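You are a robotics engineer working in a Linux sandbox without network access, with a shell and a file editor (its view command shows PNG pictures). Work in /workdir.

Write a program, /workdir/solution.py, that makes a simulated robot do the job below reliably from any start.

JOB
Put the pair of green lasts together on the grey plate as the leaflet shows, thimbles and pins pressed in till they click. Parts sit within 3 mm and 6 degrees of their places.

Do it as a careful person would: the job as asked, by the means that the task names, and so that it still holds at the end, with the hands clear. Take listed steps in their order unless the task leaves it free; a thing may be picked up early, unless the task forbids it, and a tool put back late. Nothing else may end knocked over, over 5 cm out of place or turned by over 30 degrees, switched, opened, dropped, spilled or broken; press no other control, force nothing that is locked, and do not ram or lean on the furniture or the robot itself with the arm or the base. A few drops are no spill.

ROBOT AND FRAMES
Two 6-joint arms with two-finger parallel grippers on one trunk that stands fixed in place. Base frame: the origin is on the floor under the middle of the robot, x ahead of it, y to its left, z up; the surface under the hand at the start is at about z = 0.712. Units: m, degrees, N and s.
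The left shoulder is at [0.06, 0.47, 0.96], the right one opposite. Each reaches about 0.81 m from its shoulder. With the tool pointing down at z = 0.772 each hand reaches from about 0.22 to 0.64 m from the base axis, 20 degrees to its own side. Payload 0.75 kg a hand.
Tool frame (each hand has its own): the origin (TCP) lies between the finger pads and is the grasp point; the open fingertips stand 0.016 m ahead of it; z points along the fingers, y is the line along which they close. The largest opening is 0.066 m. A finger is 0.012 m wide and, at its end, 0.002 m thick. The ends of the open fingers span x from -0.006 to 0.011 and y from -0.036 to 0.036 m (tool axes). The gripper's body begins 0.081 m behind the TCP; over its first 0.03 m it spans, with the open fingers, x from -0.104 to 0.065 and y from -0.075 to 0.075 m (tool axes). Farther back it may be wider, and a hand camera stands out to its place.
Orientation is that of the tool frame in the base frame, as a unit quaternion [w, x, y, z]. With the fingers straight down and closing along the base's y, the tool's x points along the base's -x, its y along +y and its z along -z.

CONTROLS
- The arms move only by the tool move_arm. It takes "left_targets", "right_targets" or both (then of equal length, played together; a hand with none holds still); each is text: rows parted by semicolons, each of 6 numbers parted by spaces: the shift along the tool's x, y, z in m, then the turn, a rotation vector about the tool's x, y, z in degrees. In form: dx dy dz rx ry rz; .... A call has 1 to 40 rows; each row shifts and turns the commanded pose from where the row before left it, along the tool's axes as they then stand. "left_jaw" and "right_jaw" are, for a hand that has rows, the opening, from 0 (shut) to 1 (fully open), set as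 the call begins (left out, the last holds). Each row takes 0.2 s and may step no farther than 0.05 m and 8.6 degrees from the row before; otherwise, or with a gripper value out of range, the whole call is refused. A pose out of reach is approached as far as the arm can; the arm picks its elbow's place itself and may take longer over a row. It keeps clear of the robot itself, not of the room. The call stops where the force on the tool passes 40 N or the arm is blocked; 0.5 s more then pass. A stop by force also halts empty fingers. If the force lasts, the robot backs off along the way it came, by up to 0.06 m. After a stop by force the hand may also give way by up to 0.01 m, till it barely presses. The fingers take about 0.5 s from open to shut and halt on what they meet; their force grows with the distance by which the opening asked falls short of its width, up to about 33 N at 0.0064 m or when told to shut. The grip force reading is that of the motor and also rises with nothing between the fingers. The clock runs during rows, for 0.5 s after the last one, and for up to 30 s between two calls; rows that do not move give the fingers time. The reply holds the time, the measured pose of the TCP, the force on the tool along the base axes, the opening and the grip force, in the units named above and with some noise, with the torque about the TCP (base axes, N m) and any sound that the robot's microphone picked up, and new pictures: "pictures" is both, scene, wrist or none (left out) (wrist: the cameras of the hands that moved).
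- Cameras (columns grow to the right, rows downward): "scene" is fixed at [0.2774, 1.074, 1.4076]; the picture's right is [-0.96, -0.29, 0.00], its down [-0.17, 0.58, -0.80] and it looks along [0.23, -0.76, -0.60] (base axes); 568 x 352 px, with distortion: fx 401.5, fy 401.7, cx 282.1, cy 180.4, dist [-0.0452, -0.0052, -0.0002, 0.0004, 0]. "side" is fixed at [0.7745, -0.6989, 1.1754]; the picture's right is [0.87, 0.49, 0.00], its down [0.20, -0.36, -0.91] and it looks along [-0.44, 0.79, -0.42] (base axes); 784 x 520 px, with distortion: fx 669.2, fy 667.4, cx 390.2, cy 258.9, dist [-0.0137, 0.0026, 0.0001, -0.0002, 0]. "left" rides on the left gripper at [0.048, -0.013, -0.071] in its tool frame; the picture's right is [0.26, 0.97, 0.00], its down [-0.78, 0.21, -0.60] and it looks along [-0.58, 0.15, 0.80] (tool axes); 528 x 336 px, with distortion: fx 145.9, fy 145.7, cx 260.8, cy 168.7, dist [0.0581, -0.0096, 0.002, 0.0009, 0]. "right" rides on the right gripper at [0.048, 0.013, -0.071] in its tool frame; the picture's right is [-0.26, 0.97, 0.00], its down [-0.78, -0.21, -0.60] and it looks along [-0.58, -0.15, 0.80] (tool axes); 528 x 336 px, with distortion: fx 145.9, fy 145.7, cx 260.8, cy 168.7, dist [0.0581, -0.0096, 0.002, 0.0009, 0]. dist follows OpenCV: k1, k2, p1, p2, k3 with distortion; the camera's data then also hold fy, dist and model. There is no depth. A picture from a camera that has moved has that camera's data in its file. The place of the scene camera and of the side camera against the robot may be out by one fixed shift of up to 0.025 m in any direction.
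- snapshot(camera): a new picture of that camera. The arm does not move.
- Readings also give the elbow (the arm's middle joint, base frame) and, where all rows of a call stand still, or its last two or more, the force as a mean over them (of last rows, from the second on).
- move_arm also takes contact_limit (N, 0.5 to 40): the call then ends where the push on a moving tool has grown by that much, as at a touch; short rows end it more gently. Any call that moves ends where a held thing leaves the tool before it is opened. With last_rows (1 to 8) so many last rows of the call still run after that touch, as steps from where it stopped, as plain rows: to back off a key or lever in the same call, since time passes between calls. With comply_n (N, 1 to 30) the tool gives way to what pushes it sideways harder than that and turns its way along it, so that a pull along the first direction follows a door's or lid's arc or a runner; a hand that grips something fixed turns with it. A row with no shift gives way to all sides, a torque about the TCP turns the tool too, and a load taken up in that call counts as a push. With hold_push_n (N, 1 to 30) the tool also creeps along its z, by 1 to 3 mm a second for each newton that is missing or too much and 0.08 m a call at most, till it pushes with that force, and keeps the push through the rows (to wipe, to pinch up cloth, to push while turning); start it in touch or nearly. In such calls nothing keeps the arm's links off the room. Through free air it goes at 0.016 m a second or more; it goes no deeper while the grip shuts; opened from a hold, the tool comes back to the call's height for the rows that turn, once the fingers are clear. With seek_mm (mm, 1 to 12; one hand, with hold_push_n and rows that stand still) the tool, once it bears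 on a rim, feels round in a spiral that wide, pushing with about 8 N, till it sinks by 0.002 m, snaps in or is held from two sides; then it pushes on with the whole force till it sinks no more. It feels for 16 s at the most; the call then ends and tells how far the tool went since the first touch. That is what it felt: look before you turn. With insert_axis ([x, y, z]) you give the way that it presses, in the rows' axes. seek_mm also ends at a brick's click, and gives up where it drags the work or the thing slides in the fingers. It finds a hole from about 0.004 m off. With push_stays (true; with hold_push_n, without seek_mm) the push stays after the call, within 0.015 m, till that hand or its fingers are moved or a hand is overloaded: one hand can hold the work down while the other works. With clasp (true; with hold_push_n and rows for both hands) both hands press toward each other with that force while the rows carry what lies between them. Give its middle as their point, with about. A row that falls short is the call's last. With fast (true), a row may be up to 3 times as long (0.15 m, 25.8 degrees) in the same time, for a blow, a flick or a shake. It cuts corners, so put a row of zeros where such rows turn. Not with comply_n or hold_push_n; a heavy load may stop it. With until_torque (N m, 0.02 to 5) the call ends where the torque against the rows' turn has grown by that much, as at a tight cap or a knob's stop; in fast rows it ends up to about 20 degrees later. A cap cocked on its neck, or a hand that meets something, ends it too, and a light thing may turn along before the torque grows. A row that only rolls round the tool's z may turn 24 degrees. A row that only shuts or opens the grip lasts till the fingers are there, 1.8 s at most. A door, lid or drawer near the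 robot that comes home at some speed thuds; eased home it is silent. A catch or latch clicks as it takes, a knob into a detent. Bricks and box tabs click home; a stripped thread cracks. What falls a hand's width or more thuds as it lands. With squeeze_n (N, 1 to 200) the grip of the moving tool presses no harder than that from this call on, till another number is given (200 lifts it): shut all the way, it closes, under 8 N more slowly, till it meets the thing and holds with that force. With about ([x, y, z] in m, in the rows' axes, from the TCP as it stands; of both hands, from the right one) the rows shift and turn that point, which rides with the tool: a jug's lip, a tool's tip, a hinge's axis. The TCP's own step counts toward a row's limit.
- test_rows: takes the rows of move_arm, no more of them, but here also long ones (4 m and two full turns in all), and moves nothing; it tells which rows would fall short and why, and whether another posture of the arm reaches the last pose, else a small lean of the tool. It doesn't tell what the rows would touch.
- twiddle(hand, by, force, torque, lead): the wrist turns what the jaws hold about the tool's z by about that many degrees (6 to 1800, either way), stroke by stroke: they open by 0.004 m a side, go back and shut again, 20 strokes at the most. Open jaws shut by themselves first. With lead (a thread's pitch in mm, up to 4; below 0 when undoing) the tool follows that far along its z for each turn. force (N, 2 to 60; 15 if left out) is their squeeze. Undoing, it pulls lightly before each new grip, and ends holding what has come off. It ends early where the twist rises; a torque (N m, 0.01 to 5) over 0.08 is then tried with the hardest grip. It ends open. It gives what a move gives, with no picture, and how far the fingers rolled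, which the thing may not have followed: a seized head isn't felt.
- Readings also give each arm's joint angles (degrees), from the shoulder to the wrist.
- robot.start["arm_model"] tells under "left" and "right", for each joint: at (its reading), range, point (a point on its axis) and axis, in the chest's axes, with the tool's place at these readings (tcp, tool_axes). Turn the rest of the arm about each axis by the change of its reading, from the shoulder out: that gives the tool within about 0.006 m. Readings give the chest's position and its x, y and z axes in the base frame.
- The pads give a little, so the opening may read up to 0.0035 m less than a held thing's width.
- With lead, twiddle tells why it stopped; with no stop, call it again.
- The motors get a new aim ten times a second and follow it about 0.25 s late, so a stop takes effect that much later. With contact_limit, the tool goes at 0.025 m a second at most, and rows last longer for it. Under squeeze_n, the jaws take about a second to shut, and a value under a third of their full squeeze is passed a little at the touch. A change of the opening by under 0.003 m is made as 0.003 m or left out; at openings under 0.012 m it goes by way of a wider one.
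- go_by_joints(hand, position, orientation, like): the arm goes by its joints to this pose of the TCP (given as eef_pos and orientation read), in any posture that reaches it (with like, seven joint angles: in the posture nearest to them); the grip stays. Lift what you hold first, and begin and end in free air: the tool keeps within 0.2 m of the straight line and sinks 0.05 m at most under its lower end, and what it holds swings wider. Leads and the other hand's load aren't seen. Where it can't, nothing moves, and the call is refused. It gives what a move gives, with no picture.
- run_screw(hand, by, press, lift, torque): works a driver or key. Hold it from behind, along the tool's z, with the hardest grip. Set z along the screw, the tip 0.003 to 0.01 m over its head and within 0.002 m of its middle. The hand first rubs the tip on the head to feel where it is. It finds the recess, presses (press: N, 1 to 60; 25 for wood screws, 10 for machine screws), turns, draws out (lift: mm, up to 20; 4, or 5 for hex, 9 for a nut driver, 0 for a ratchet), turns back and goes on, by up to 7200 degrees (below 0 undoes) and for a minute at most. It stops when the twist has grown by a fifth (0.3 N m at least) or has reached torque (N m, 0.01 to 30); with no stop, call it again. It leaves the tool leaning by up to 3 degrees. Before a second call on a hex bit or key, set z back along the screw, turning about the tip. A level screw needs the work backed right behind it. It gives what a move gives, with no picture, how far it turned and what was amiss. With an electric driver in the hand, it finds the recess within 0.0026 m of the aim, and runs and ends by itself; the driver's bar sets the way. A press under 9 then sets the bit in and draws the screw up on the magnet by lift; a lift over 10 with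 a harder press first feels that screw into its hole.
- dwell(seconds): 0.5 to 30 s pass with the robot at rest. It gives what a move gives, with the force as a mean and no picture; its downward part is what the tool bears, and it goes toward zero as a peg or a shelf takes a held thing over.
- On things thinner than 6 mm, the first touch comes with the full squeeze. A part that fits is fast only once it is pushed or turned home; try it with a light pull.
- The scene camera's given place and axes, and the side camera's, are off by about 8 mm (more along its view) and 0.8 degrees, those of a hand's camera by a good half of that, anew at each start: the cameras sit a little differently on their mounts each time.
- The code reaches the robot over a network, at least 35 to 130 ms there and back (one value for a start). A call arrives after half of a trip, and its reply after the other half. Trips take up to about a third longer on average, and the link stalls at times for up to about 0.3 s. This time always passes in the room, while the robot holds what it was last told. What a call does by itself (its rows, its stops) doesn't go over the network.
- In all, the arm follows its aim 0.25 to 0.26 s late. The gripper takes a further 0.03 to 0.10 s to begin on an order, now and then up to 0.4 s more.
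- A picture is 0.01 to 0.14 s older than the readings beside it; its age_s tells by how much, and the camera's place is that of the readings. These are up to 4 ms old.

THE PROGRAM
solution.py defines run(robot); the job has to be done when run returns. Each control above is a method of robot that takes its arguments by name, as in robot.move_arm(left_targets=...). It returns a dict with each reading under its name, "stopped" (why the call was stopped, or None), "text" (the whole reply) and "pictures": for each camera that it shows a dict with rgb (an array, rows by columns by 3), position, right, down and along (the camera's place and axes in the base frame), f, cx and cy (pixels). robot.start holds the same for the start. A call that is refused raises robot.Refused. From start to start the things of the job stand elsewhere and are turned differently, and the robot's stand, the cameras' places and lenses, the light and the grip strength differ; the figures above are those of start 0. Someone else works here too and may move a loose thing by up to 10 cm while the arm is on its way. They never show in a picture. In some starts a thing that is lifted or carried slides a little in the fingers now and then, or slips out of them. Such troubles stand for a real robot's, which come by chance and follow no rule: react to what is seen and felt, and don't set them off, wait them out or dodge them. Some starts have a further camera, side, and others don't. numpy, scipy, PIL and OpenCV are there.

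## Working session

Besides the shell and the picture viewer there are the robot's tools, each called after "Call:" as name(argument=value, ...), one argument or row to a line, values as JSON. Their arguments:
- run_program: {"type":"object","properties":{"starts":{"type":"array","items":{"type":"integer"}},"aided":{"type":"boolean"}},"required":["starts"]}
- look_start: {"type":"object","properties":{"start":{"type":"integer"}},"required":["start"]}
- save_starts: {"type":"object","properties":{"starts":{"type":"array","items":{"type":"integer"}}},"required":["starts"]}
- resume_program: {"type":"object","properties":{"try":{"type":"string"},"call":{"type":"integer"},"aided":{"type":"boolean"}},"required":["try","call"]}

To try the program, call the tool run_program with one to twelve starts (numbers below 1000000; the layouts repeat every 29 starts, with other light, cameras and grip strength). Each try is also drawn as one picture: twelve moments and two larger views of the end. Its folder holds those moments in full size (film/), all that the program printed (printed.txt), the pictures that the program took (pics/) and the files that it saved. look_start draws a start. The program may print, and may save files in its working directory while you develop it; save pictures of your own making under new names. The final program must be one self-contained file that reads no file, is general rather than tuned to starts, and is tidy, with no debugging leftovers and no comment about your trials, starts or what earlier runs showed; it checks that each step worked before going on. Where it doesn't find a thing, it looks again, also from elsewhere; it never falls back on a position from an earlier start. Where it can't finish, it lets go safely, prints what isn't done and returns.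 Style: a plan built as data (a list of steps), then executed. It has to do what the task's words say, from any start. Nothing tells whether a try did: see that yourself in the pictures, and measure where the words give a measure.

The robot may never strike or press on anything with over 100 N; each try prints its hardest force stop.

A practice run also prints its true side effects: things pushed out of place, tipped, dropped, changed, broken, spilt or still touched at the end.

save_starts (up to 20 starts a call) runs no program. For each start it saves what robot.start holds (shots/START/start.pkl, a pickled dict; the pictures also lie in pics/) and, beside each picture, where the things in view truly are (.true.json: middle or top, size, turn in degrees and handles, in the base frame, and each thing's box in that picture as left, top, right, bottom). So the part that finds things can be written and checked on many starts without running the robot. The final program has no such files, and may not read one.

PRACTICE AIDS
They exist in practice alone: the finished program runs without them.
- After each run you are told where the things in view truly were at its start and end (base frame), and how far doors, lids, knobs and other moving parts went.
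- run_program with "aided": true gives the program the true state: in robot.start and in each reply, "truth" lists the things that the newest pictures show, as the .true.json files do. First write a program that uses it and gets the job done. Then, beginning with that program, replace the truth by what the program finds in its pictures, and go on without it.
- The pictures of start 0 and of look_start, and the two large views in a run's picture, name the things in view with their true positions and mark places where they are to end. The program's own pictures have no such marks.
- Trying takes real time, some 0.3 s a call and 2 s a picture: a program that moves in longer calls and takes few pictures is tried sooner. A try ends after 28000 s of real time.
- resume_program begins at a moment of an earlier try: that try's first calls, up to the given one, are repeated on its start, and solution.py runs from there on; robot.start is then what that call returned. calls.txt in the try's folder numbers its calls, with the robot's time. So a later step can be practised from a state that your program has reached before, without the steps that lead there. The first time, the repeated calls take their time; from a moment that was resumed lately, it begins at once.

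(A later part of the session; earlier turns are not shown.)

```bash
cd /workdir; cat tmp/pp.py; cat tmp/zz.py; head -5 runs/054_start257/calls.txt | cut -c1-250; grep -n "left the tool\|stopped" runs/054_start257/calls.txt | cut -c1-200 | head -20; ls runs/054_start257/pics | wc -l;  ls runs/054_start255/pics | tail -5; wc -l runs/054_start255/calls.txt
```

```text
import sys,glob,cv2,numpy as np,json
run=sys.argv[1]; F=sorted((int(f.split('/')[-1].split('_')[0]),f) for f in glob.glob(f'/workdir/runs/{run}/pics/*.png'))
if sys.argv[2]=='ls':
    for n,f in F:
        if int(sys.argv[3])<=n<=int(sys.argv[4]): print(n,f.split('_')[-1][0],np.round(np.array(json.load(open(f[:-3]+'json'))['position'])*1000).astype(int),end='; ')
    print()
else:
    ims=[]
    for n,f in F:
        if str(n) in sys.argv[2:]:
            im=cv2.imread(f)[:230]; cv2.putText(im,f'{n}',(4,14),0,0.5,(0,255,255),1); ims.append(im)
    ims+=[ims[0]*0]*(len(ims)%2); cv2.imwrite('/workdir/tmp/g.png',np.vstack([np.hstack(ims[i:i+2]) for i in range(0,len(ims),2)]))
import sys,glob,cv2,numpy as np,json
run=sys.argv[1]; P=np.array([float(v) for v in sys.argv[2].split(',')])/1000; R=int(sys.argv[3])
F=sorted((int(f.split('/')[-1].split('_')[0]),f) for f in glob.glob(f'/workdir/runs/{run}/pics/*.png'))
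ims=[]
for n,f in F:
    if str(n) in sys.argv[4:]:
        c=json.load(open(f[:-3]+'json')); d=P-np.array(c['position']); z=d@c['along']
        u,v=c['cx']+c['f']*(d@c['right'])/z, c['cy']+c['f']*(d@c['down'])/z
        im=cv2.getRectSubPix(cv2.imread(f),(2*R,2*R),(float(u),float(v))); im=cv2.resize(im,(250,250),interpolation=cv2.INTER_CUBIC)
        cv2.putText(im,f'{n}',(4,14),0,0.5,(0,0,255),1); ims.append(im)
k=min(4,len(ims)); ims+=[ims[0]*0]*(-len(ims)%k); cv2.imwrite('/workdir/tmp/g.png',np.vstack([np.hstack(ims[i:i+k]) for i in range(0,len(ims),k)]))
1 1.6 s go_by_joints
2 3.5 s go_by_joints
3 10.6 s move_arm
4 11.4 s move_arm
5 13.2 s move_arm
1184
763_right.png
766_right.json
766_right.png
768_right.json
768_right.png
714 runs/054_start255/calls.txt
```

```bash
cd /workdir; cat src/60_bench.py src/65_survey.py
```

```text
# ---------------------------------------------------------------- travelling and looking

def attitude(toward, lean, yaw):
    """A tool that points down, turned by `yaw`, with its fingers tipped by `lean` toward a heading."""
    return about("z", toward) @ about("y", -lean) @ about("z", yaw - toward) @ DOWN


def route(arm, tool, bulk, terrain):
    """Joint angles out from under the slab and straight up, across above everything, and likewise down to a pose."""
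    end = joints_for(arm.side, tool, 0)
    require(end is not None, f"the {arm.side} arm cannot reach a pose")

    def column(angles):
        path = [angles]
        for way, length in ((AHEAD, overhung), (UP, terrain.climb)):
            foot = chain(arm.side, path[-1])[0]
            if length(carry(foot, bulk)):
                path += line(arm.side, path[-1], shifted(foot, way * length(carry(foot, bulk))), 0.02)
        return path

    up, down = column(arm.angles), column(end)[::-1]
    span = np.abs(down[0] - up[-1])
    across = np.linspace(up[-1], down[0], int(span[:3].max() / 3 + span.max() / 12) + 3)
    lifts = np.zeros(len(across))
    for k, angles in enumerate(across[1:-1], 1):
        while lifts[k] < 25 and terrain.climb(carry(chain(arm.side, angles - [0, lifts[k], 0, 0, 0, 0])[0], bulk)) > 2 * MM:
            lifts[k] += 0.5
    across[1:-1, 1] -= np.maximum.reduce([lifts[:-2], lifts[1:-1], lifts[2:]])
    return up[1:], list(across[1:]), down[1:]


def vantage(arm, target, distance, rotation, terrain):
    """The pose in which a hand's camera sees a point beside the fingers, or None if the arm cannot take it."""
    eye = target - distance * rotation @ about("y", -4)[:, 2]
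    tool = pose(eye - rotation @ arm.mount.value[:3, 3], rotation)
    if overhung(np.linspace(eye, target, 20), SLAB_BOTTOM) or joints_for(arm.side, tool, 6) is None:
        return None
    return tool if terrain.gaps(carry(tool, arm.bulk()), terrain.wide).min() > 0.015 else None


class Bench:
    """Both arms and all the things."""

    def __init__(self, robot):
        self.belief = Belief()
        self.arms = {side: Arm(robot, side, self.belief) for side in SIGN}
        kinds = {"plate": PLATE, "rack": RACK, "tie": TIE, "rest": REST}
        for side in SIGN:
            kinds.update({f"{side} body": BODY[side], f"{side} block": BLOCK[side], f"{side} heel plate": HEEL,
                          f"{side} thimble": THIMBLE, f"{side} pin": PIN})
        self.things = {name: Thing(self.belief, name, kind) for name, kind in kinds.items()}
        self.plate, self.cleared, self.duds = self.things["plate"], np.zeros((0, 3)), []
        self.worker = self.arms["left"]

    def standing(self):
        return [thing for thing in self.things.values() if thing.known and not thing.holder]

    def nearest(self, point):
        return self.arms["left" if point[1] > 0 else "right"]

    def other(self, arm):
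        return self.arms["right" if arm.side == "left" else "left"]

    def clear(self, thing):
        """Notes that the bench is free of clutter as far as a thing that was surely seen."""
        self.cleared, thing.checked = np.r_[self.cleared, thing.points[::5]], True

    def terrain(self, without=None):
        """The terrain without one thing. What is held is carried low, as long as all the other things are known."""
        floor = min(without.points[:, 2].min(), TABLE) if without and without.known else TABLE
        low = self.worker.held and all(thing.known or thing.kind.radius < 0.03 for thing in self.things.values())
        return Terrain([thing for thing in self.standing() if thing is not without], self.cleared, floor, 0.018 if low else CLUTTER_HEIGHT)

    def drive(self, arm, tool, opening=None, descend=True):
        bulk = np.r_[arm.bulk(), arm.bulk(opening)]
        up, across, down = route(arm, tool, bulk, self.terrain())
        arm.parked, descend = False, descend or bool(overhung(carry(tool, bulk)))
        if opening is not None and len(up) > 1:
            arm.follow(up)
            up = []
        arm.follow(up + across + down * descend, opening)

    def park(self, arm):
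        if not arm.parked:
            self.drive(arm, arm.home)
            arm.go_home()

    def travel(self, arm, tool, opening=None, descend=True):
        """Takes one arm to a pose, or to the travelling height if that is straight above it, with the other arm out of its way."""
        self.park(self.other(arm))
        self.worker = arm
        self.drive(arm, tool, opening, descend)

    def assist(self, arm, target):
        """Brings the other hand's camera, if it can come, to see a point under this hand from the side."""
        helper, terrain, options = self.other(arm), self.terrain(), []
        if not helper.parked:
            return
        hand = KDTree(np.concatenate([carry(arm.tool, hand_points(arm.opening)) + UP * h for h in (-0.025, 0, 0.025)]))
        for distance, lean, aside, yaw in itertools.product((0.14, 0.17, 0.2, 0.23), (35, 45, 55, 65), range(-75, 76, 15),
                                                            (0, 60, -60, 120, -120, 180)):
            toward = heading(target - shoulder(helper.side)) + aside
            rotation = attitude(toward, lean, toward + yaw)
            merit = (0.6 + abs(rotation[:, 2] @ arm.tool[:3, 1])) * np.sin(lean * DEG) / (distance + 0.05) - abs(yaw) / 600
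            options.append((merit, distance, rotation))
        for _, distance, rotation in sorted(options, key=lambda option: -option[0]):
            tool = vantage(helper, target, distance, rotation, terrain)
            if tool is None:
                continue
            ray = np.linspace(target, carry(tool, helper.mount.value[:3, 3]), 16)[4:]
            if hand.query(ray)[0].min() < 0.015 or terrain.gaps(ray, terrain.near).min() < 5 * MM:
                continue
            path = sum(route(helper, tool, helper.bulk(WIDEST), terrain), [])[::-1]
            if all(hand.query(carry(chain(helper.side, angles)[0], helper.bulk(WIDEST)))[0].min() > 0.035 for angles in path):
                return self.drive(helper, tool, WIDEST)

    def viewpoint(self, arm, target, distance, yaw=None, lean=0, aside=0):
        """A pose, as near as can be to the one asked, from which a hand's camera sees a point."""
        toward, terrain = heading(target - shoulder(arm.side)), self.terrain()
        yaw = toward if yaw is None else yaw
        for further, more, spin in itertools.product((0, 0.025, 0.05, 0.08), (0, 8, 16, 24, 32, 40, 50, -10, -20),
                                                     (0, 30, -30, 60, -60, 180)):
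            tool = vantage(arm, target, distance + further, attitude(toward + aside * (more < 20), lean + more, yaw + spin), terrain)
            if tool is not None:
                return tool
        return None

    def aim_at(self, arm, target, distance, yaw=0, lean=0, aside=0):
        """Turns a camera on a point, and tells whether it could; the turn of the tool counts from the arm's direction."""
        tool = self.viewpoint(arm, target, distance, heading(target - shoulder(arm.side)) + yaw, lean, aside)
        if tool is not None:
            self.travel(arm, tool, WIDEST)
        return tool is not None

    def photograph(self, arm):
        view, other = arm.picture(), self.other(arm)
        if arm.opening > 0.06 and np.trace(arm.mount.doubt[:3, :3]) > (0.4 * MM) ** 2:
            self.sight_fingers(view, arm)
        mask_fingers(view, arm.tool, arm.opening)
        if not other.parked:
            fingers = fingers_mesh(other.opening)
            view.screens = [carry(other.tool, fingers.points)[fingers.triangles]]
        return view

    def look(self, arm, target=None, leeway=None):
        """Takes a picture and learns from every known thing in it; returns the view and the fit of the target."""
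        view = self.photograph(arm)
        things = [thing for thing in self.things.values() if thing.known and thing.checked and thing.kind is not REST]
        for thing in things:
            if thing is not self.plate and not thing.holder:
                thing.pose.loosen(loose_doubt(0.25, 0.25 * MM / thing.kind.radius / DEG))
        order = sorted(things, key=lambda thing: (thing.holder not in (None, arm), thing is not target, -thing.kind.radius))
        fits = {thing: self.sight(view, arm, thing, leeway=leeway if thing is target else None) for thing in order}
        return view, fits.get(target)

    def sight_fingers(self, view, arm):
        """Learns where the camera sits on the hand from where it sees the fingers; tells whether it sees them."""
        tool = arm.tool
        rates = self.belief.rates([(arm.mount, -lever(tool[:3, 3] - view.camera[:3, 3]) @ np.kron(np.eye(2), tool[:3, :3]))])
        doubt = rates @ self.belief.doubt @ rates.T + spread(0.3, 0.3)
        fit = Fit(view, fingers_mesh(arm.opening), tool, doubt, blurs=(14, 12, 10, 8, 6, 5, 4, 3, 2, 1.4, 1, 0.7))
        if fit.quality > 0.6:
            self.belief.learn(rates, doubt, step_to(tool, fit.frame), fit.doubt)
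            view.camera = arm.camera
        return fit.quality > 0.6

    def around(self, view, thing):
        """A copy of a view that knows which other things may be seen before or behind a thing."""
        view = copy.copy(view)
        for other in self.things.values():
            if other.known and other is not thing:
                rays = np.array([thing.middle, other.middle]) - view.camera[:3, 3]
                reach = np.arcsin(np.minimum([thing.kind.radius, other.kind.radius] / np.linalg.norm(rays, axis=1), 1))
                if angle(*rays) < reach.sum() / DEG:
                    triangles = [other.points[other.kind.mesh.triangles]]
                    view.screens, view.greenery = view.screens + triangles, view.greenery + triangles * (other.kind in GREEN)
        return view

    def sight(self, view, arm, thing, hints=(), leeway=None):
        """Fits one thing to a fresh view, and learns from it if the fit is sound.

        The further doubt `leeway` is granted only if the thing then fits clearly better. Otherwise a thing
        in the camera's own hand looks as it did before, and teaches nothing.
        """
        frame, ray = thing.frame, thing.middle - view.camera[:3, 3]
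        place, distance = frame[:3, 3], np.linalg.norm(ray)
        if distance > 0.26 + thing.kind.radius * 1.5 or not view.shows(thing.points[::3]).any():
            return None
        terms = [(arm.mount, -lever(place - view.camera[:3, 3]) @ np.kron(np.eye(2), arm.tool[:3, :3]))]
        terms += [(estimate, -effect) for estimate, effect in arm.effects(place)]
        if thing.holder:
            terms += [(thing.pose, np.kron(np.eye(2), thing.holder.tool[:3, :3]))] + thing.holder.effects(place)
        else:
            terms += [(thing.pose, np.eye(6))]
        rates = self.belief.rates(terms)
        blur = 0.002 * distance / thing.kind.radius
        doubt = rates @ self.belief.doubt @ rates.T + spread(1.2 * distance, blur / DEG)
        doubt[:3, :3] += np.outer(ray, ray) * blur ** 2
        fit = best_fit(self.around(view, thing), thing.kind.mesh, frame, doubt, hints)
        if leeway is not None:
            axes = rates[:, thing.pose.slot]
            moved = best_fit(self.around(view, thing), thing.kind.mesh, frame, doubt + axes @ leeway @ axes.T)
            if moved.sound and min(moved.worth - fit.worth, moved.quality - fit.quality) > (0.14 if thing.holder in (None, arm) else 0.07):
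                thing.pose.loosen(leeway)
                return self.sight(view, arm, thing, [moved.frame])
        if fit.sound and (leeway is None or thing.holder is not arm):
            self.belief.learn(rates, doubt, step_to(frame, fit.frame), fit.doubt)
            view.camera = arm.camera
        return fit


# ---------------------------------------------------------------- surveying the bench

OVERVIEWS = [(0.40, 0.02), (0.33, 0.05), (0.48, 0.05), (0.40, 0.2), (0.36, -0.12)]
# Views of the plate for calibration: distance, turn of the tool, lean, and the lean's direction.
CALIBRATION_VIEWS = [(0.24, 70, 15, 0), (0.2, 0, 32, 50), (0.2, -80, 32, -50), (0.18, -150, 15, 0), (0.17, 150, 35, 0)]
CLOSE_VIEWS, FURTHER_VIEWS = [(50, 25, 50), (-20, 5, 0)], [(-70, 35, -60), (140, 20, 0)]
# Marks for how well a thing fits the pictures.
SURE, LIKELY, DOUBTFUL, UNLIKELY = 0.66, 0.61, 0.55, 0.48
SWEEPS = {"left": (0.04, 0.115, 0.19, 0.265, 0.33), "right": (0.04, 0.115, 0.19, 0.265, 0.34, 0.41, 0.47)}


def find_fingers(bench, arm):
    """Shows a camera its fingers in a blend of pictures from several places, in which nothing else keeps its outline."""
    views = [arm.picture() for x, y in OVERVIEWS if bench.aim_at(arm, np.array([x, y * SIGN[arm.side], TABLE]), 0.33)]
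    views[-1].rgb = np.mean([view.rgb for view in views], 0)
    require(bench.sight_fingers(views[-1], arm), f"the {arm.side} camera does not see its fingers")


def find_plate(bench, arm):
    """Looks for the plate from high up, from one place after another."""
    plate, bordered = bench.plate, plate_mesh(border=True)
    for x, y in [plate.frame[:2, 3]] * plate.known + [(x, y * SIGN[arm.side]) for x, y in OVERVIEWS]:
        tool = bench.viewpoint(arm, np.array([x, y, TABLE]), 0.33, yaw=0)
        if tool is None:
            continue
        bench.travel(arm, tool, WIDEST)
        view = bench.photograph(arm)
        guesses = Chart([view], (0.2, -0.35), (0.7, 0.35), 4 * MM).candidates(bordered, PLATE.lies, 3)
        fit = max((best_fit(view, bordered, guess @ at(yaw=yaw), spread([5, 5, 10], 3))
                   for _, guess in guesses for yaw in (0, 90, 180, 270)), key=lambda fit: fit.worth)
        if fit.weakest > 0.5 and fit.worth > 0.6:
            if not plate.known:
                plate.put(flat(*fit.frame[:2, 3], heading(fit.frame[:, 0])), loose_doubt(30, 8))
            fit = bench.sight(view, arm, plate, [fit.frame])
            if fit and fit.sound:
                plate.checked = True
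                return
    raise Setback("the plate is not in sight")


def views_of(bench, arm, target, ways):
    """Pictures of a point, each taken at a distance, a turn of the tool, a lean, and a direction of that lean."""
    return [bench.look(arm)[0] for way in ways if bench.aim_at(arm, target, *way)]


def sweep(bench, arm, ahead=0.0):
    """Overlapping pictures of the bench, in a row from the plate outward on the arm's own side."""
    views, sign = [], SIGN[arm.side]
    for offset in SWEEPS[arm.side]:
        tool = bench.viewpoint(arm, bench.plate.frame[:3, 3] + [ahead, sign * offset, 0], 0.22, -90 * sign)
        if tool is not None:
            bench.travel(arm, tool, WIDEST)
            views.append(bench.look(arm)[0])
    return views


def tinge(view, kind, frame):
    """How far the picture is too colourful where a thing would be, if that is a grey one."""
    points = carry(frame, kind.middle + 0.6 * (kind.mesh.points - kind.middle))
    colours = view.sample(view.rgb, view.pixels(points)[None])[0]
    return kind.grey * max(np.median(np.ptp(colours, axis=1) / (colours.max(1) + 25)) - 0.13, 0)


def plain_mark(view, kind, fit):
    return fit.quality - tinge(view, kind, fit.frame)


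def strict_mark(view, kind, fit):
    """For close views of things of no telling colour: each corner has to show, on edges that run its way."""
    corners = (carry(inverse(fit.frame), fit.line.points) > kind.middle) @ [1, 2, 4]
    shown = (np.bincount(corners, fit.trust, 8) + 0.4) / (np.bincount(corners, minlength=8) + 2)
    crossing = (unit(view.sample(view.slope(0, 1), fit.line.pixels[None])[0]) * fit.line.across).sum(1)
    return 0.8 * shown.mean() + 0.76 * (crossing ** 2).mean() - 0.4 * tinge(view, kind, fit.frame) - 0.35


def appraise(views, kind, guess, doubt=loose_doubt(3, 10), judge=plain_mark):
    """How well a thing at about a guessed pose fits the nearest views, and its better pose."""
    middle, marks, jitter, later = carry(guess, kind.middle), [], spread(0.8, 0.3), doubt / 5
    views = [view for view in views if view.shows(carry(guess, kind.mesh.points)).mean() > 0.7]
    for view in sorted(views, key=lambda view: np.linalg.norm(view.camera[:3, 3] - middle))[:5 if kind.grey else 3]:
        fit = best_fit(view, kind.mesh, guess, doubt + jitter)
        if fit.count:
            marks.append(judge(view, kind, fit) - 0.003 * fit.surprise)
        if fit.sound:
            guess = nudged(guess, doubt @ np.linalg.solve(doubt + jitter, step_to(guess, fit.frame)))
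            doubt = later
    return (sum(marks) + 0.12) / (len(marks) + 0.3), guess


def likeliest(views, kind, guesses, doubt=loose_doubt(3, 10), judge=plain_mark):
    """The best mark and pose of a thing near any of some scored guesses, whichever way round."""
    found = [(mark + 0.7 * score, frame) for score, guess in guesses
             for mark, frame in (appraise(views, kind, lookalike, doubt, judge) for lookalike in kind.lookalikes(guess))]
    return max(found + [(0, None)], key=lambda pair: pair[0])


def scan(bench, views, thing, rest, low, high, apart=22 * MM):
    """Scored guesses at where a thing rests within a stretch of the bench, and the views without its neighbours."""
    kind, small = thing.kind, thing.kind.radius < 0.035
    foot, terrain = TABLE + carry(rest, kind.mesh.points)[:, 2].min(), bench.terrain(without=thing)
    neighbours = [other.points for other in bench.standing() if other is not thing and other.points[:, 2].min() > foot - 8 * MM]
    views = [view.without(neighbours) for view in views]
    guesses = Chart(views, low, high, 1.5 * MM if small else 3 * MM).candidates(kind.mesh, rest, 100, apart)
    guesses = [(score, guess) for score, guess in guesses if abs(terrain.height(carry(guess, kind.middle)) - foot) < 5 * MM]
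    return views, guesses[:4 if kind in GREEN else 30 + 4 * len(bench.duds)]


def identify(bench, views, thing, rests, low, high):
    """Puts a thing where it most likely rests within a stretch of the bench, or leaves it unknown."""
    thing.known, thing.checked, found = False, False, []
    for rest in rests:
        masked, guesses = scan(bench, views, thing, rest, low, high)
        fresh = [pair for pair in guesses if all(np.linalg.norm(pair[1][:3, 3] - dud) > 0.015 for dud, _ in bench.duds)]
        found.append(likeliest(masked, thing.kind, fresh, thing.leeway))
    mark, frame = max(found, key=lambda pair: pair[0])
    if mark > DOUBTFUL:
        thing.put(frame, loose_doubt(2, 4))


def find_pin(bench, views, pin):
    """Puts a pin in whichever hole of the rack shows one that is not spoken for."""
    rack, pin.known = bench.things["rack"], False
    holes = [rack.frame @ at(x) @ PIN.stands for x in RACK_HOLES] * rack.known
    others = [thing.frame[:3, 3] for thing in bench.standing() if thing.kind is PIN]
    found = [appraise(views, PIN, hole) for hole in holes if all(np.linalg.norm(hole[:3, 3] - o) > 0.015 for o in others)]
    mark, frame = max(found + [(0.5, None)], key=lambda pair: pair[0])
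    if frame is not None:
        pin.put(frame, spread([1.5, 1.5, 0.3], 1.5))


def seek(bench, views, thing, low, high):
    """Searches a stretch of the bench for a thing, and for what it stands on."""
    if thing.kind is PIN:
        find_pin(bench, views, thing)
        if thing.known or not thing.fallen:
            return
    if thing.kind is TIE:
        bench.things["rest"].known = False
        identify(bench, views, thing, [TIE.stands], low, high)
        if thing.known:
            bench.things["rest"].put(thing.frame @ inverse(TIE.stands), loose_doubt(1, 1))
    else:
        identify(bench, views, thing, thing.rests, low, high)


def stretch(bench, side=None):
    """The corners of the part of the bench where the parts lie, or of one side of it."""
    x, y = bench.plate.frame[:2, 3]
    return (x - 0.17, y - 0.53 * (side != "left")), (x + 0.17, y + 0.36 * (side != "right"))


def survey(bench, plate, attempt):
    """Calibrates both arms on the plate and finds the parts; the tall ones must be known before any is moved."""
    views = []
    for arm in bench.arms.values():
        arm.go_home()
    for arm in bench.arms.values():
        find_fingers(bench, arm)
        find_plate(bench, arm)
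        views_of(bench, arm, plate.middle, CALIBRATION_VIEWS)
        views += sweep(bench, arm)
    plate.pose.observe(plate.frame, spread(0.02, 0.01))
    bench.clear(plate)
    parts = sorted((thing for thing in bench.things.values() if thing.kind not in (PLATE, REST)),
                   key=lambda thing: (thing.kind.grey, -thing.kind.radius))
    for thing in parts:
        seek(bench, views, thing, *stretch(bench, thing.name.split()[0] if thing.kind in GREEN else None))
        if thing.known and not thing.kind.grey:
            bench.clear(thing)
    for thing in parts:
        if not thing.checked and thing.kind is not RACK and attempt < 2 - thing.kind.grey:
            locate(bench, thing, attempt)
    for kind in (HEEL, THIMBLE, PIN):
        left, right = (thing for thing in bench.things.values() if thing.kind is kind)
        if left.known and right.known and left.middle[1] < right.middle[1]:
            left.pose, right.pose = right.pose, left.pose
            left.checked, right.checked = right.checked, left.checked
    return True


def inspect(bench, thing):
    """Looks at a resting thing closely from two sides, or four if in doubt. Returns its mark and its pose."""
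    thing.pose.value = thing.kind.levelled(thing.frame)
    kind, middle, doubt, thing.checked, views = thing.kind, thing.middle, thing.leeway, False, []
    judge = strict_mark if kind.grey and middle[2] < TABLE + 0.03 else plain_mark
    for ways in (CLOSE_VIEWS, FURTHER_VIEWS):
        views += views_of(bench, bench.nearest(middle), middle, [(0.11 + kind.radius, *way) for way in ways])
        screened, guesses = [bench.around(view, thing) for view in views], [thing.frame]
        mark, frame = likeliest(screened, kind, [(0, thing.frame)], doubt, judge)
        if mark < SURE:
            corners = middle[:2] + np.array([[-1], [1]]) * (0.03 + kind.radius)
            for rest in thing.fallen and thing.rests or [centred(thing.frame)]:
                guesses += [guess for _, guess in scan(bench, views, thing, rest, *corners, 7 * MM)[1][:6]]
            mark, frame = likeliest(screened, kind, [(0, guess) for guess in guesses], doubt, judge)
        say(f"     inspect {thing.name} mark {mark:.2f} at {np.round(frame[:3, 3] / MM) if mark else ''}")
        if not UNLIKELY < mark < SURE:
            break
    twins = [other for other in bench.standing() if other.kind is kind and other.seated and other is not thing]
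    if mark and any(np.linalg.norm((frame - twin.frame)[:3, 3]) < 0.01 for twin in twins):
        mark = 0
    return mark - 0.04 * thing.fallen, frame


def inspections(bench, thing):
    """Inspects the places where a thing may be: where it was, around there, and then all over the bench."""
    was, bench.duds = thing.middle if thing.known else None, [dud for dud in bench.duds if dud[1] < UNLIKELY]
    if thing.known:
        yield inspect(bench, thing)
    for nearby in (True, False)[was is None:]:
        corners = stretch(bench)
        if nearby:
            arm, spot = bench.nearest(was), np.r_[was[:2], TABLE]
            views = sum((views_of(bench, arm, spot + [0, dy, 0], [(0.2, 90 * np.sign(dy))]) for dy in (-0.07, 0, 0.07)), [])
            corners = np.clip(np.clip(was[:2], *corners) + [[-0.14], [0.14]], *corners)
        else:
            views = sum((sweep(bench, arm, ahead) for arm in bench.arms.values() for ahead in (-0.06, 0.06)), [])
        if thing.kind is PIN:
            seek(bench, views, bench.things["rack"], *corners)
        for _ in range(2 if nearby else 5):
            seek(bench, views, thing, *corners)
            if not thing.known:
                break
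            place, sighting = thing.frame[:3, 3], inspect(bench, thing)
            bench.duds.append((place, sighting[0]))
            yield sighting


def locate(bench, thing, attempt):
    """Makes sure where a loose thing is. A doubtful sighting counts only if there is no better one anywhere."""
    best = (DOUBTFUL - 0.006 * attempt, None)
    for sighting in inspections(bench, thing):
        best = max(best, sighting, key=lambda pair: pair[0])
        if best[0] > LIKELY:
            break
    mark, frame = best
    thing.known = thing.checked = frame is not None
    require(thing.known, f"the {thing.name} is not in sight")
    thing.put(frame, loose_doubt(2, 3) + spread([0, 0, 1], [2, 2, 0]) * thing.fallen)
    bench.duds = []
    if mark > LIKELY:
        bench.clear(thing)
```

```bash
cd /workdir; awk '$2>2300 && $2<3300' runs/054_start257/calls.txt | awk 'NR%25==1' | tr '\n' ';'; echo; python3 tmp/pp.py 054_start257 ls 1380 1720
```

```text
1113 2302.7 s move_arm;1138 2329.9 s move_arm;1163 2372.7 s move_arm;1188 2411.6 s move_arm;1213 2476.3 s move_arm;1238 2507.9 s move_arm;1263 2530.1 s move_arm;1288 2553.0 s move_arm;1313 2576.1 s move_arm;1338 2651.5 s move_arm;1363 2722.9 s move_arm;1388 2794.7 s move_arm;1413 2914.8 s move_arm;1438 3078.3 s move_arm;1463 3142.8 s move_arm;1488 3210.0 s move_arm;
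1392 r [ 439 -289  868]; 1394 r [ 426 -224  885]; 1396 r [ 440 -276  914]; 1399 r [ 433 -224  912]; 1401 r [ 455 -161  910]; 1403 r [ 537 -304  833]; 1406 r [ 534 -238  850]; 1409 r [ 534 -304  833]; 1412 r [ 532 -238  850]; 1416 l [392 110 924]; 1418 l [392 187 926]; 1420 l [394 264 925]; 1422 l [394 338 927]; 1424 l [395 404 926]; 1426 l [517 104 926]; 1428 l [513 186 926]; 1430 l [514 263 926]; 1432 l [515 339 926]; 1434 l [515 406 926]; 1438 r [394  46 932]; 1440 r [391 -63 931]; 1442 r [ 387 -141  930]; 1444 r [ 386 -216  930]; 1447 r [ 384 -290  930]; 1449 r [ 385 -361  931]; 1451 r [ 384 -421  931]; 1454 r [495  20 927]; 1456 r [514 -33 934]; 1459 r [ 516 -140  934]; 1461 r [ 506 -216  930]; 1463 r [ 503 -290  929]; 1465 r [ 503 -361  930]; 1467 r [ 502 -421  929]; 1471 l [459  58 846]; 1473 l [498  88 856]; 1475 l [540 144 835]; 1477 l [489  95 853]; 1480 l [459  60 851]; 1483 l [499  92 856]; 1485 l [542 146 839]; 1488 l [481  98 856]; 1492 r [ 384 -308  835]; 1495 r [ 370 -243  858]; 1498 r [ 362 -309  834]; 1501 r [ 346 -245  851]; 1504 r [ 599 -110  850]; 1509 r [577 -80 846]; 1515 l [391 109 923]; 1517 l [394 187 926]; 1519 l [394 264 925]; 1521 l [395 338 927]; 1523 l [395 404 927]; 1525 l [515 104 926]; 1527 l [514 187 927]; 1529 l [514 262 927]; 1531 l [515 339 927]; 1533 l [516 404 927]; 1537 r [393  46 933]; 1539 r [390 -63 929]; 1541 r [ 386 -141  930]; 1543 r [ 384 -216  930]; 1545 r [ 384 -290  931]; 1547 r [ 383 -361  931]; 1549 r [ 382 -420  931]; 1552 r [494  20 933]; 1554 r [513 -34 933]; 1557 r [ 518 -139  936]; 1559 r [ 505 -217  932]; 1561 r [ 503 -291  932]; 1563 r [ 502 -361  931]; 1565 r [ 501 -422  931]; 1568 r [ 460 -341  836]; 1571 r [ 457 -275  853]; 1574 r [ 405 -218  822]; 1578 r [ 435 -307  844]; 1582 l [458  62 847]; 1584 l [499  92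 855]; 1587 l [542 148 838]; 1590 l [481  99 855]; 1594 r [ 368 -310  836]; 1597 r [ 352 -244  852]; 1602 l [479 117 837]; 1605 l [528 141 846]; 1608 l [527  67 838]; 1611 l [548 113 841]; 1617 l [392 109 924]; 1619 l [393 186 926]; 1621 l [395 262 926]; 1623 l [395 338 926]; 1625 l [396 405 927]; 1627 l [516 103 926]; 1629 l [514 186 926]; 1631 l [514 261 926]; 1633 l [514 338 927]; 1635 l [515 404 926]; 1639 r [395  47 932]; 1641 r [391 -62 933]; 1643 r [ 387 -140  930]; 1645 r [ 385 -215  930]; 1647 r [ 384 -290  930]; 1649 r [ 383 -360  930]; 1651 r [ 384 -420  931]; 1654 r [494  22 932]; 1656 r [512 -34 932]; 1659 r [ 517 -138  936]; 1662 r [ 505 -216  930]; 1664 r [ 504 -290  930]; 1666 r [ 503 -360  930]; 1668 r [ 503 -421  929]; 1672 l [459  61 849]; 1674 l [498  91 855]; 1677 l [541 148 838]; 1680 l [481 100 856]; 1684 r [ 338 -306  836]; 1687 r [ 320 -244  853]; 1691 l [479  67 834]; 1694 l [515 100 842]; 1698 l [557 157 822]; 1702 l [499 107 842]; 1706 r [ 485 -336  833]; 1709 r [ 483 -269  850]; 1712 r [ 431 -212  819]; 1716 r [ 466 -302  843]; 
```

```bash
cd /workdir; python3 tmp/pp.py 054_start255 ls 660 770
```

```text
662 l [320 290 811]; 664 l [320 290 832]; 667 l [427 137 903]; 670 l [430 140 867]; 675 l [428 135 862]; 680 l [425 134 859]; 687 l [425 134 878]; 691 l [353 113 894]; 693 l [406 135 913]; 697 r [ 461 -395  861]; 699 r [ 463 -321  879]; 701 r [ 413 -306  878]; 703 r [ 413 -306  824]; 706 r [ 416 -306  802]; 718 r [ 415 -308  795]; 720 r [ 416 -307  816]; 726 r [ 499 -228  861]; 728 r [ 479 -160  875]; 730 r [ 420 -141  872]; 735 r [ 499 -228  861]; 737 r [ 480 -161  876]; 740 r [ 419 -141  873]; 745 r [ 501 -228  860]; 747 r [ 480 -161  876]; 749 r [ 419 -141  871]; 754 r [ 499 -228  861]; 756 r [ 481 -162  878]; 758 r [ 419 -141  871]; 763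 r [ 500 -227  861]; 766 r [ 479 -160  877]; 768 r [ 419 -139  872]; 
```

```bash
cd /workdir; python3 tmp/pp.py 054_start255 718 720 726 728 730 735; cp tmp/g.png tmp/g1.png; python3 tmp/pp.py 054_start257 ls 1220 1400
```

```text
1221 r [393 -27 904]; 1222 l [279 127 875]; 1230 r [395 -28 903]; 1231 l [279 127 875]; 1243 r [394 -29 875]; 1244 l [279 127 875]; 1245 l [279 127 875]; 1247 r [394 -29 900]; 1248 r [394 -29 900]; 1249 l [279 127 875]; 1250 l [279 127 875]; 1256 r [ 406 -232  885]; 1260 r [ 414 -229  882]; 1267 r [ 410 -231  869]; 1268 l [282 -74 830]; 1269 l [282 -74 830]; 1275 r [ 468 -227  893]; 1280 r [ 459 -223  885]; 1281 r [ 459 -223  885]; 1288 r [ 464 -222  882]; 1289 r [ 464 -222  882]; 1290 l [451 -65 813]; 1291 l [451 -65 813]; 1298 r [ 469 -213  881]; 1299 l [451 -65 813]; 1300 l [451 -65 813]; 1313 r [ 460 -214  878]; 1314 l [451 -65 813]; 1315 l [451 -65 813]; 1321 r [ 462 -214  882]; 1322 l [451 -65 813]; 1323 l [451 -65 813]; 1330 r [ 464 -214  880]; 1331 l [451 -65 813]; 1332 l [451 -65 813]; 1344 r [ 458 -215  879]; 1345 l [451 -65 813]; 1346 l [451 -65 813]; 1349 r [ 463 -213  883]; 1350 l [451 -65 813]; 1351 l [451 -65 813]; 1358 r [ 466 -213  883]; 1359 l [451 -65 813]; 1360 l [451 -65 813]; 1363 r [ 464 -213  882]; 1364 l [451 -65 813]; 1365 l [451 -65 813]; 1371 r [ 459 -216  878]; 1372 l [451 -65 813]; 1373 l [451 -65 813]; 1376 r [ 460 -213  881]; 1377 l [451 -65 813]; 1378 l [451 -65 813]; 1392 r [ 439 -289  868]; 1394 r [ 426 -224  885]; 1396 r [ 440 -276  914]; 1399 r [ 433 -224  912]; 
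```

View /workdir/tmp/g1.png

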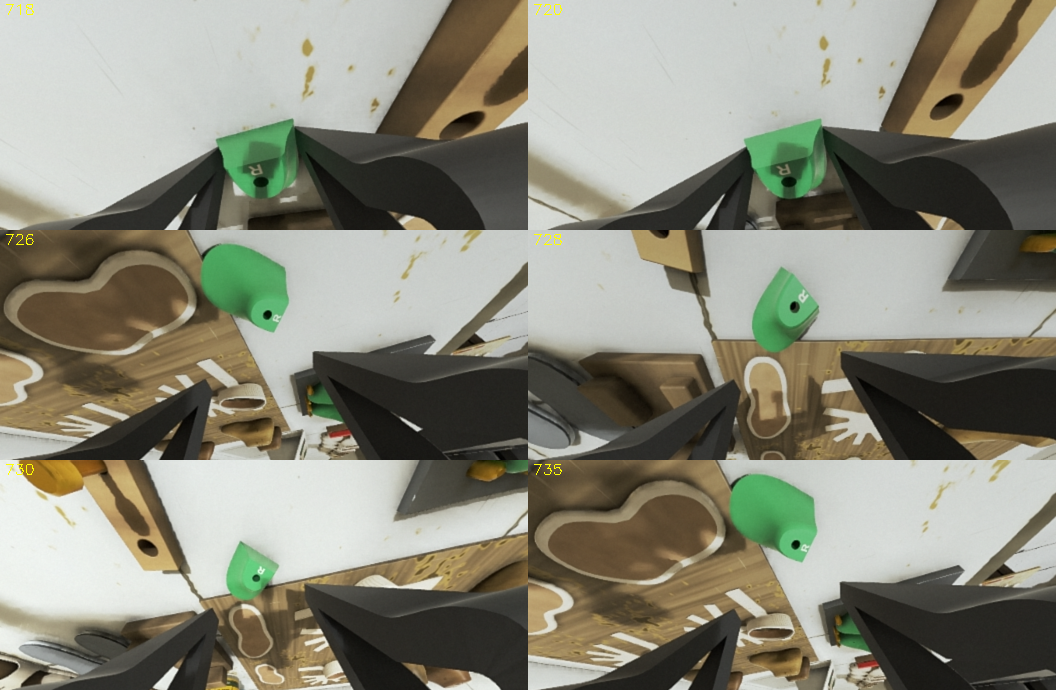

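```bash
cd /workdir; python3 tmp/pp.py 054_start257 ls 1150 1222;  python3 tmp/pp.py 054_start257 1221 1222 1230 1231 1243 1244 1247 1249 1256 1260
```

```text
1172 r [ 445 -289  868]; 1174 r [ 429 -223  884]; 1176 r [ 365 -176  852]; 1179 r [ 412 -260  871]; 1181 r [ 480 -282  863]; 1184 r [ 471 -286  851]; 1189 r [ 478 -282  832]; 1198 r [ 478 -281  828]; 1203 r [ 480 -280  872]; 1205 r [394 -23 924]; 1208 r [393 -32 903]; 1213 r [394 -26 913]; 1214 l [279 127 875]; 1221 r [393 -27 904]; 1222 l [279 127 875]; 
```

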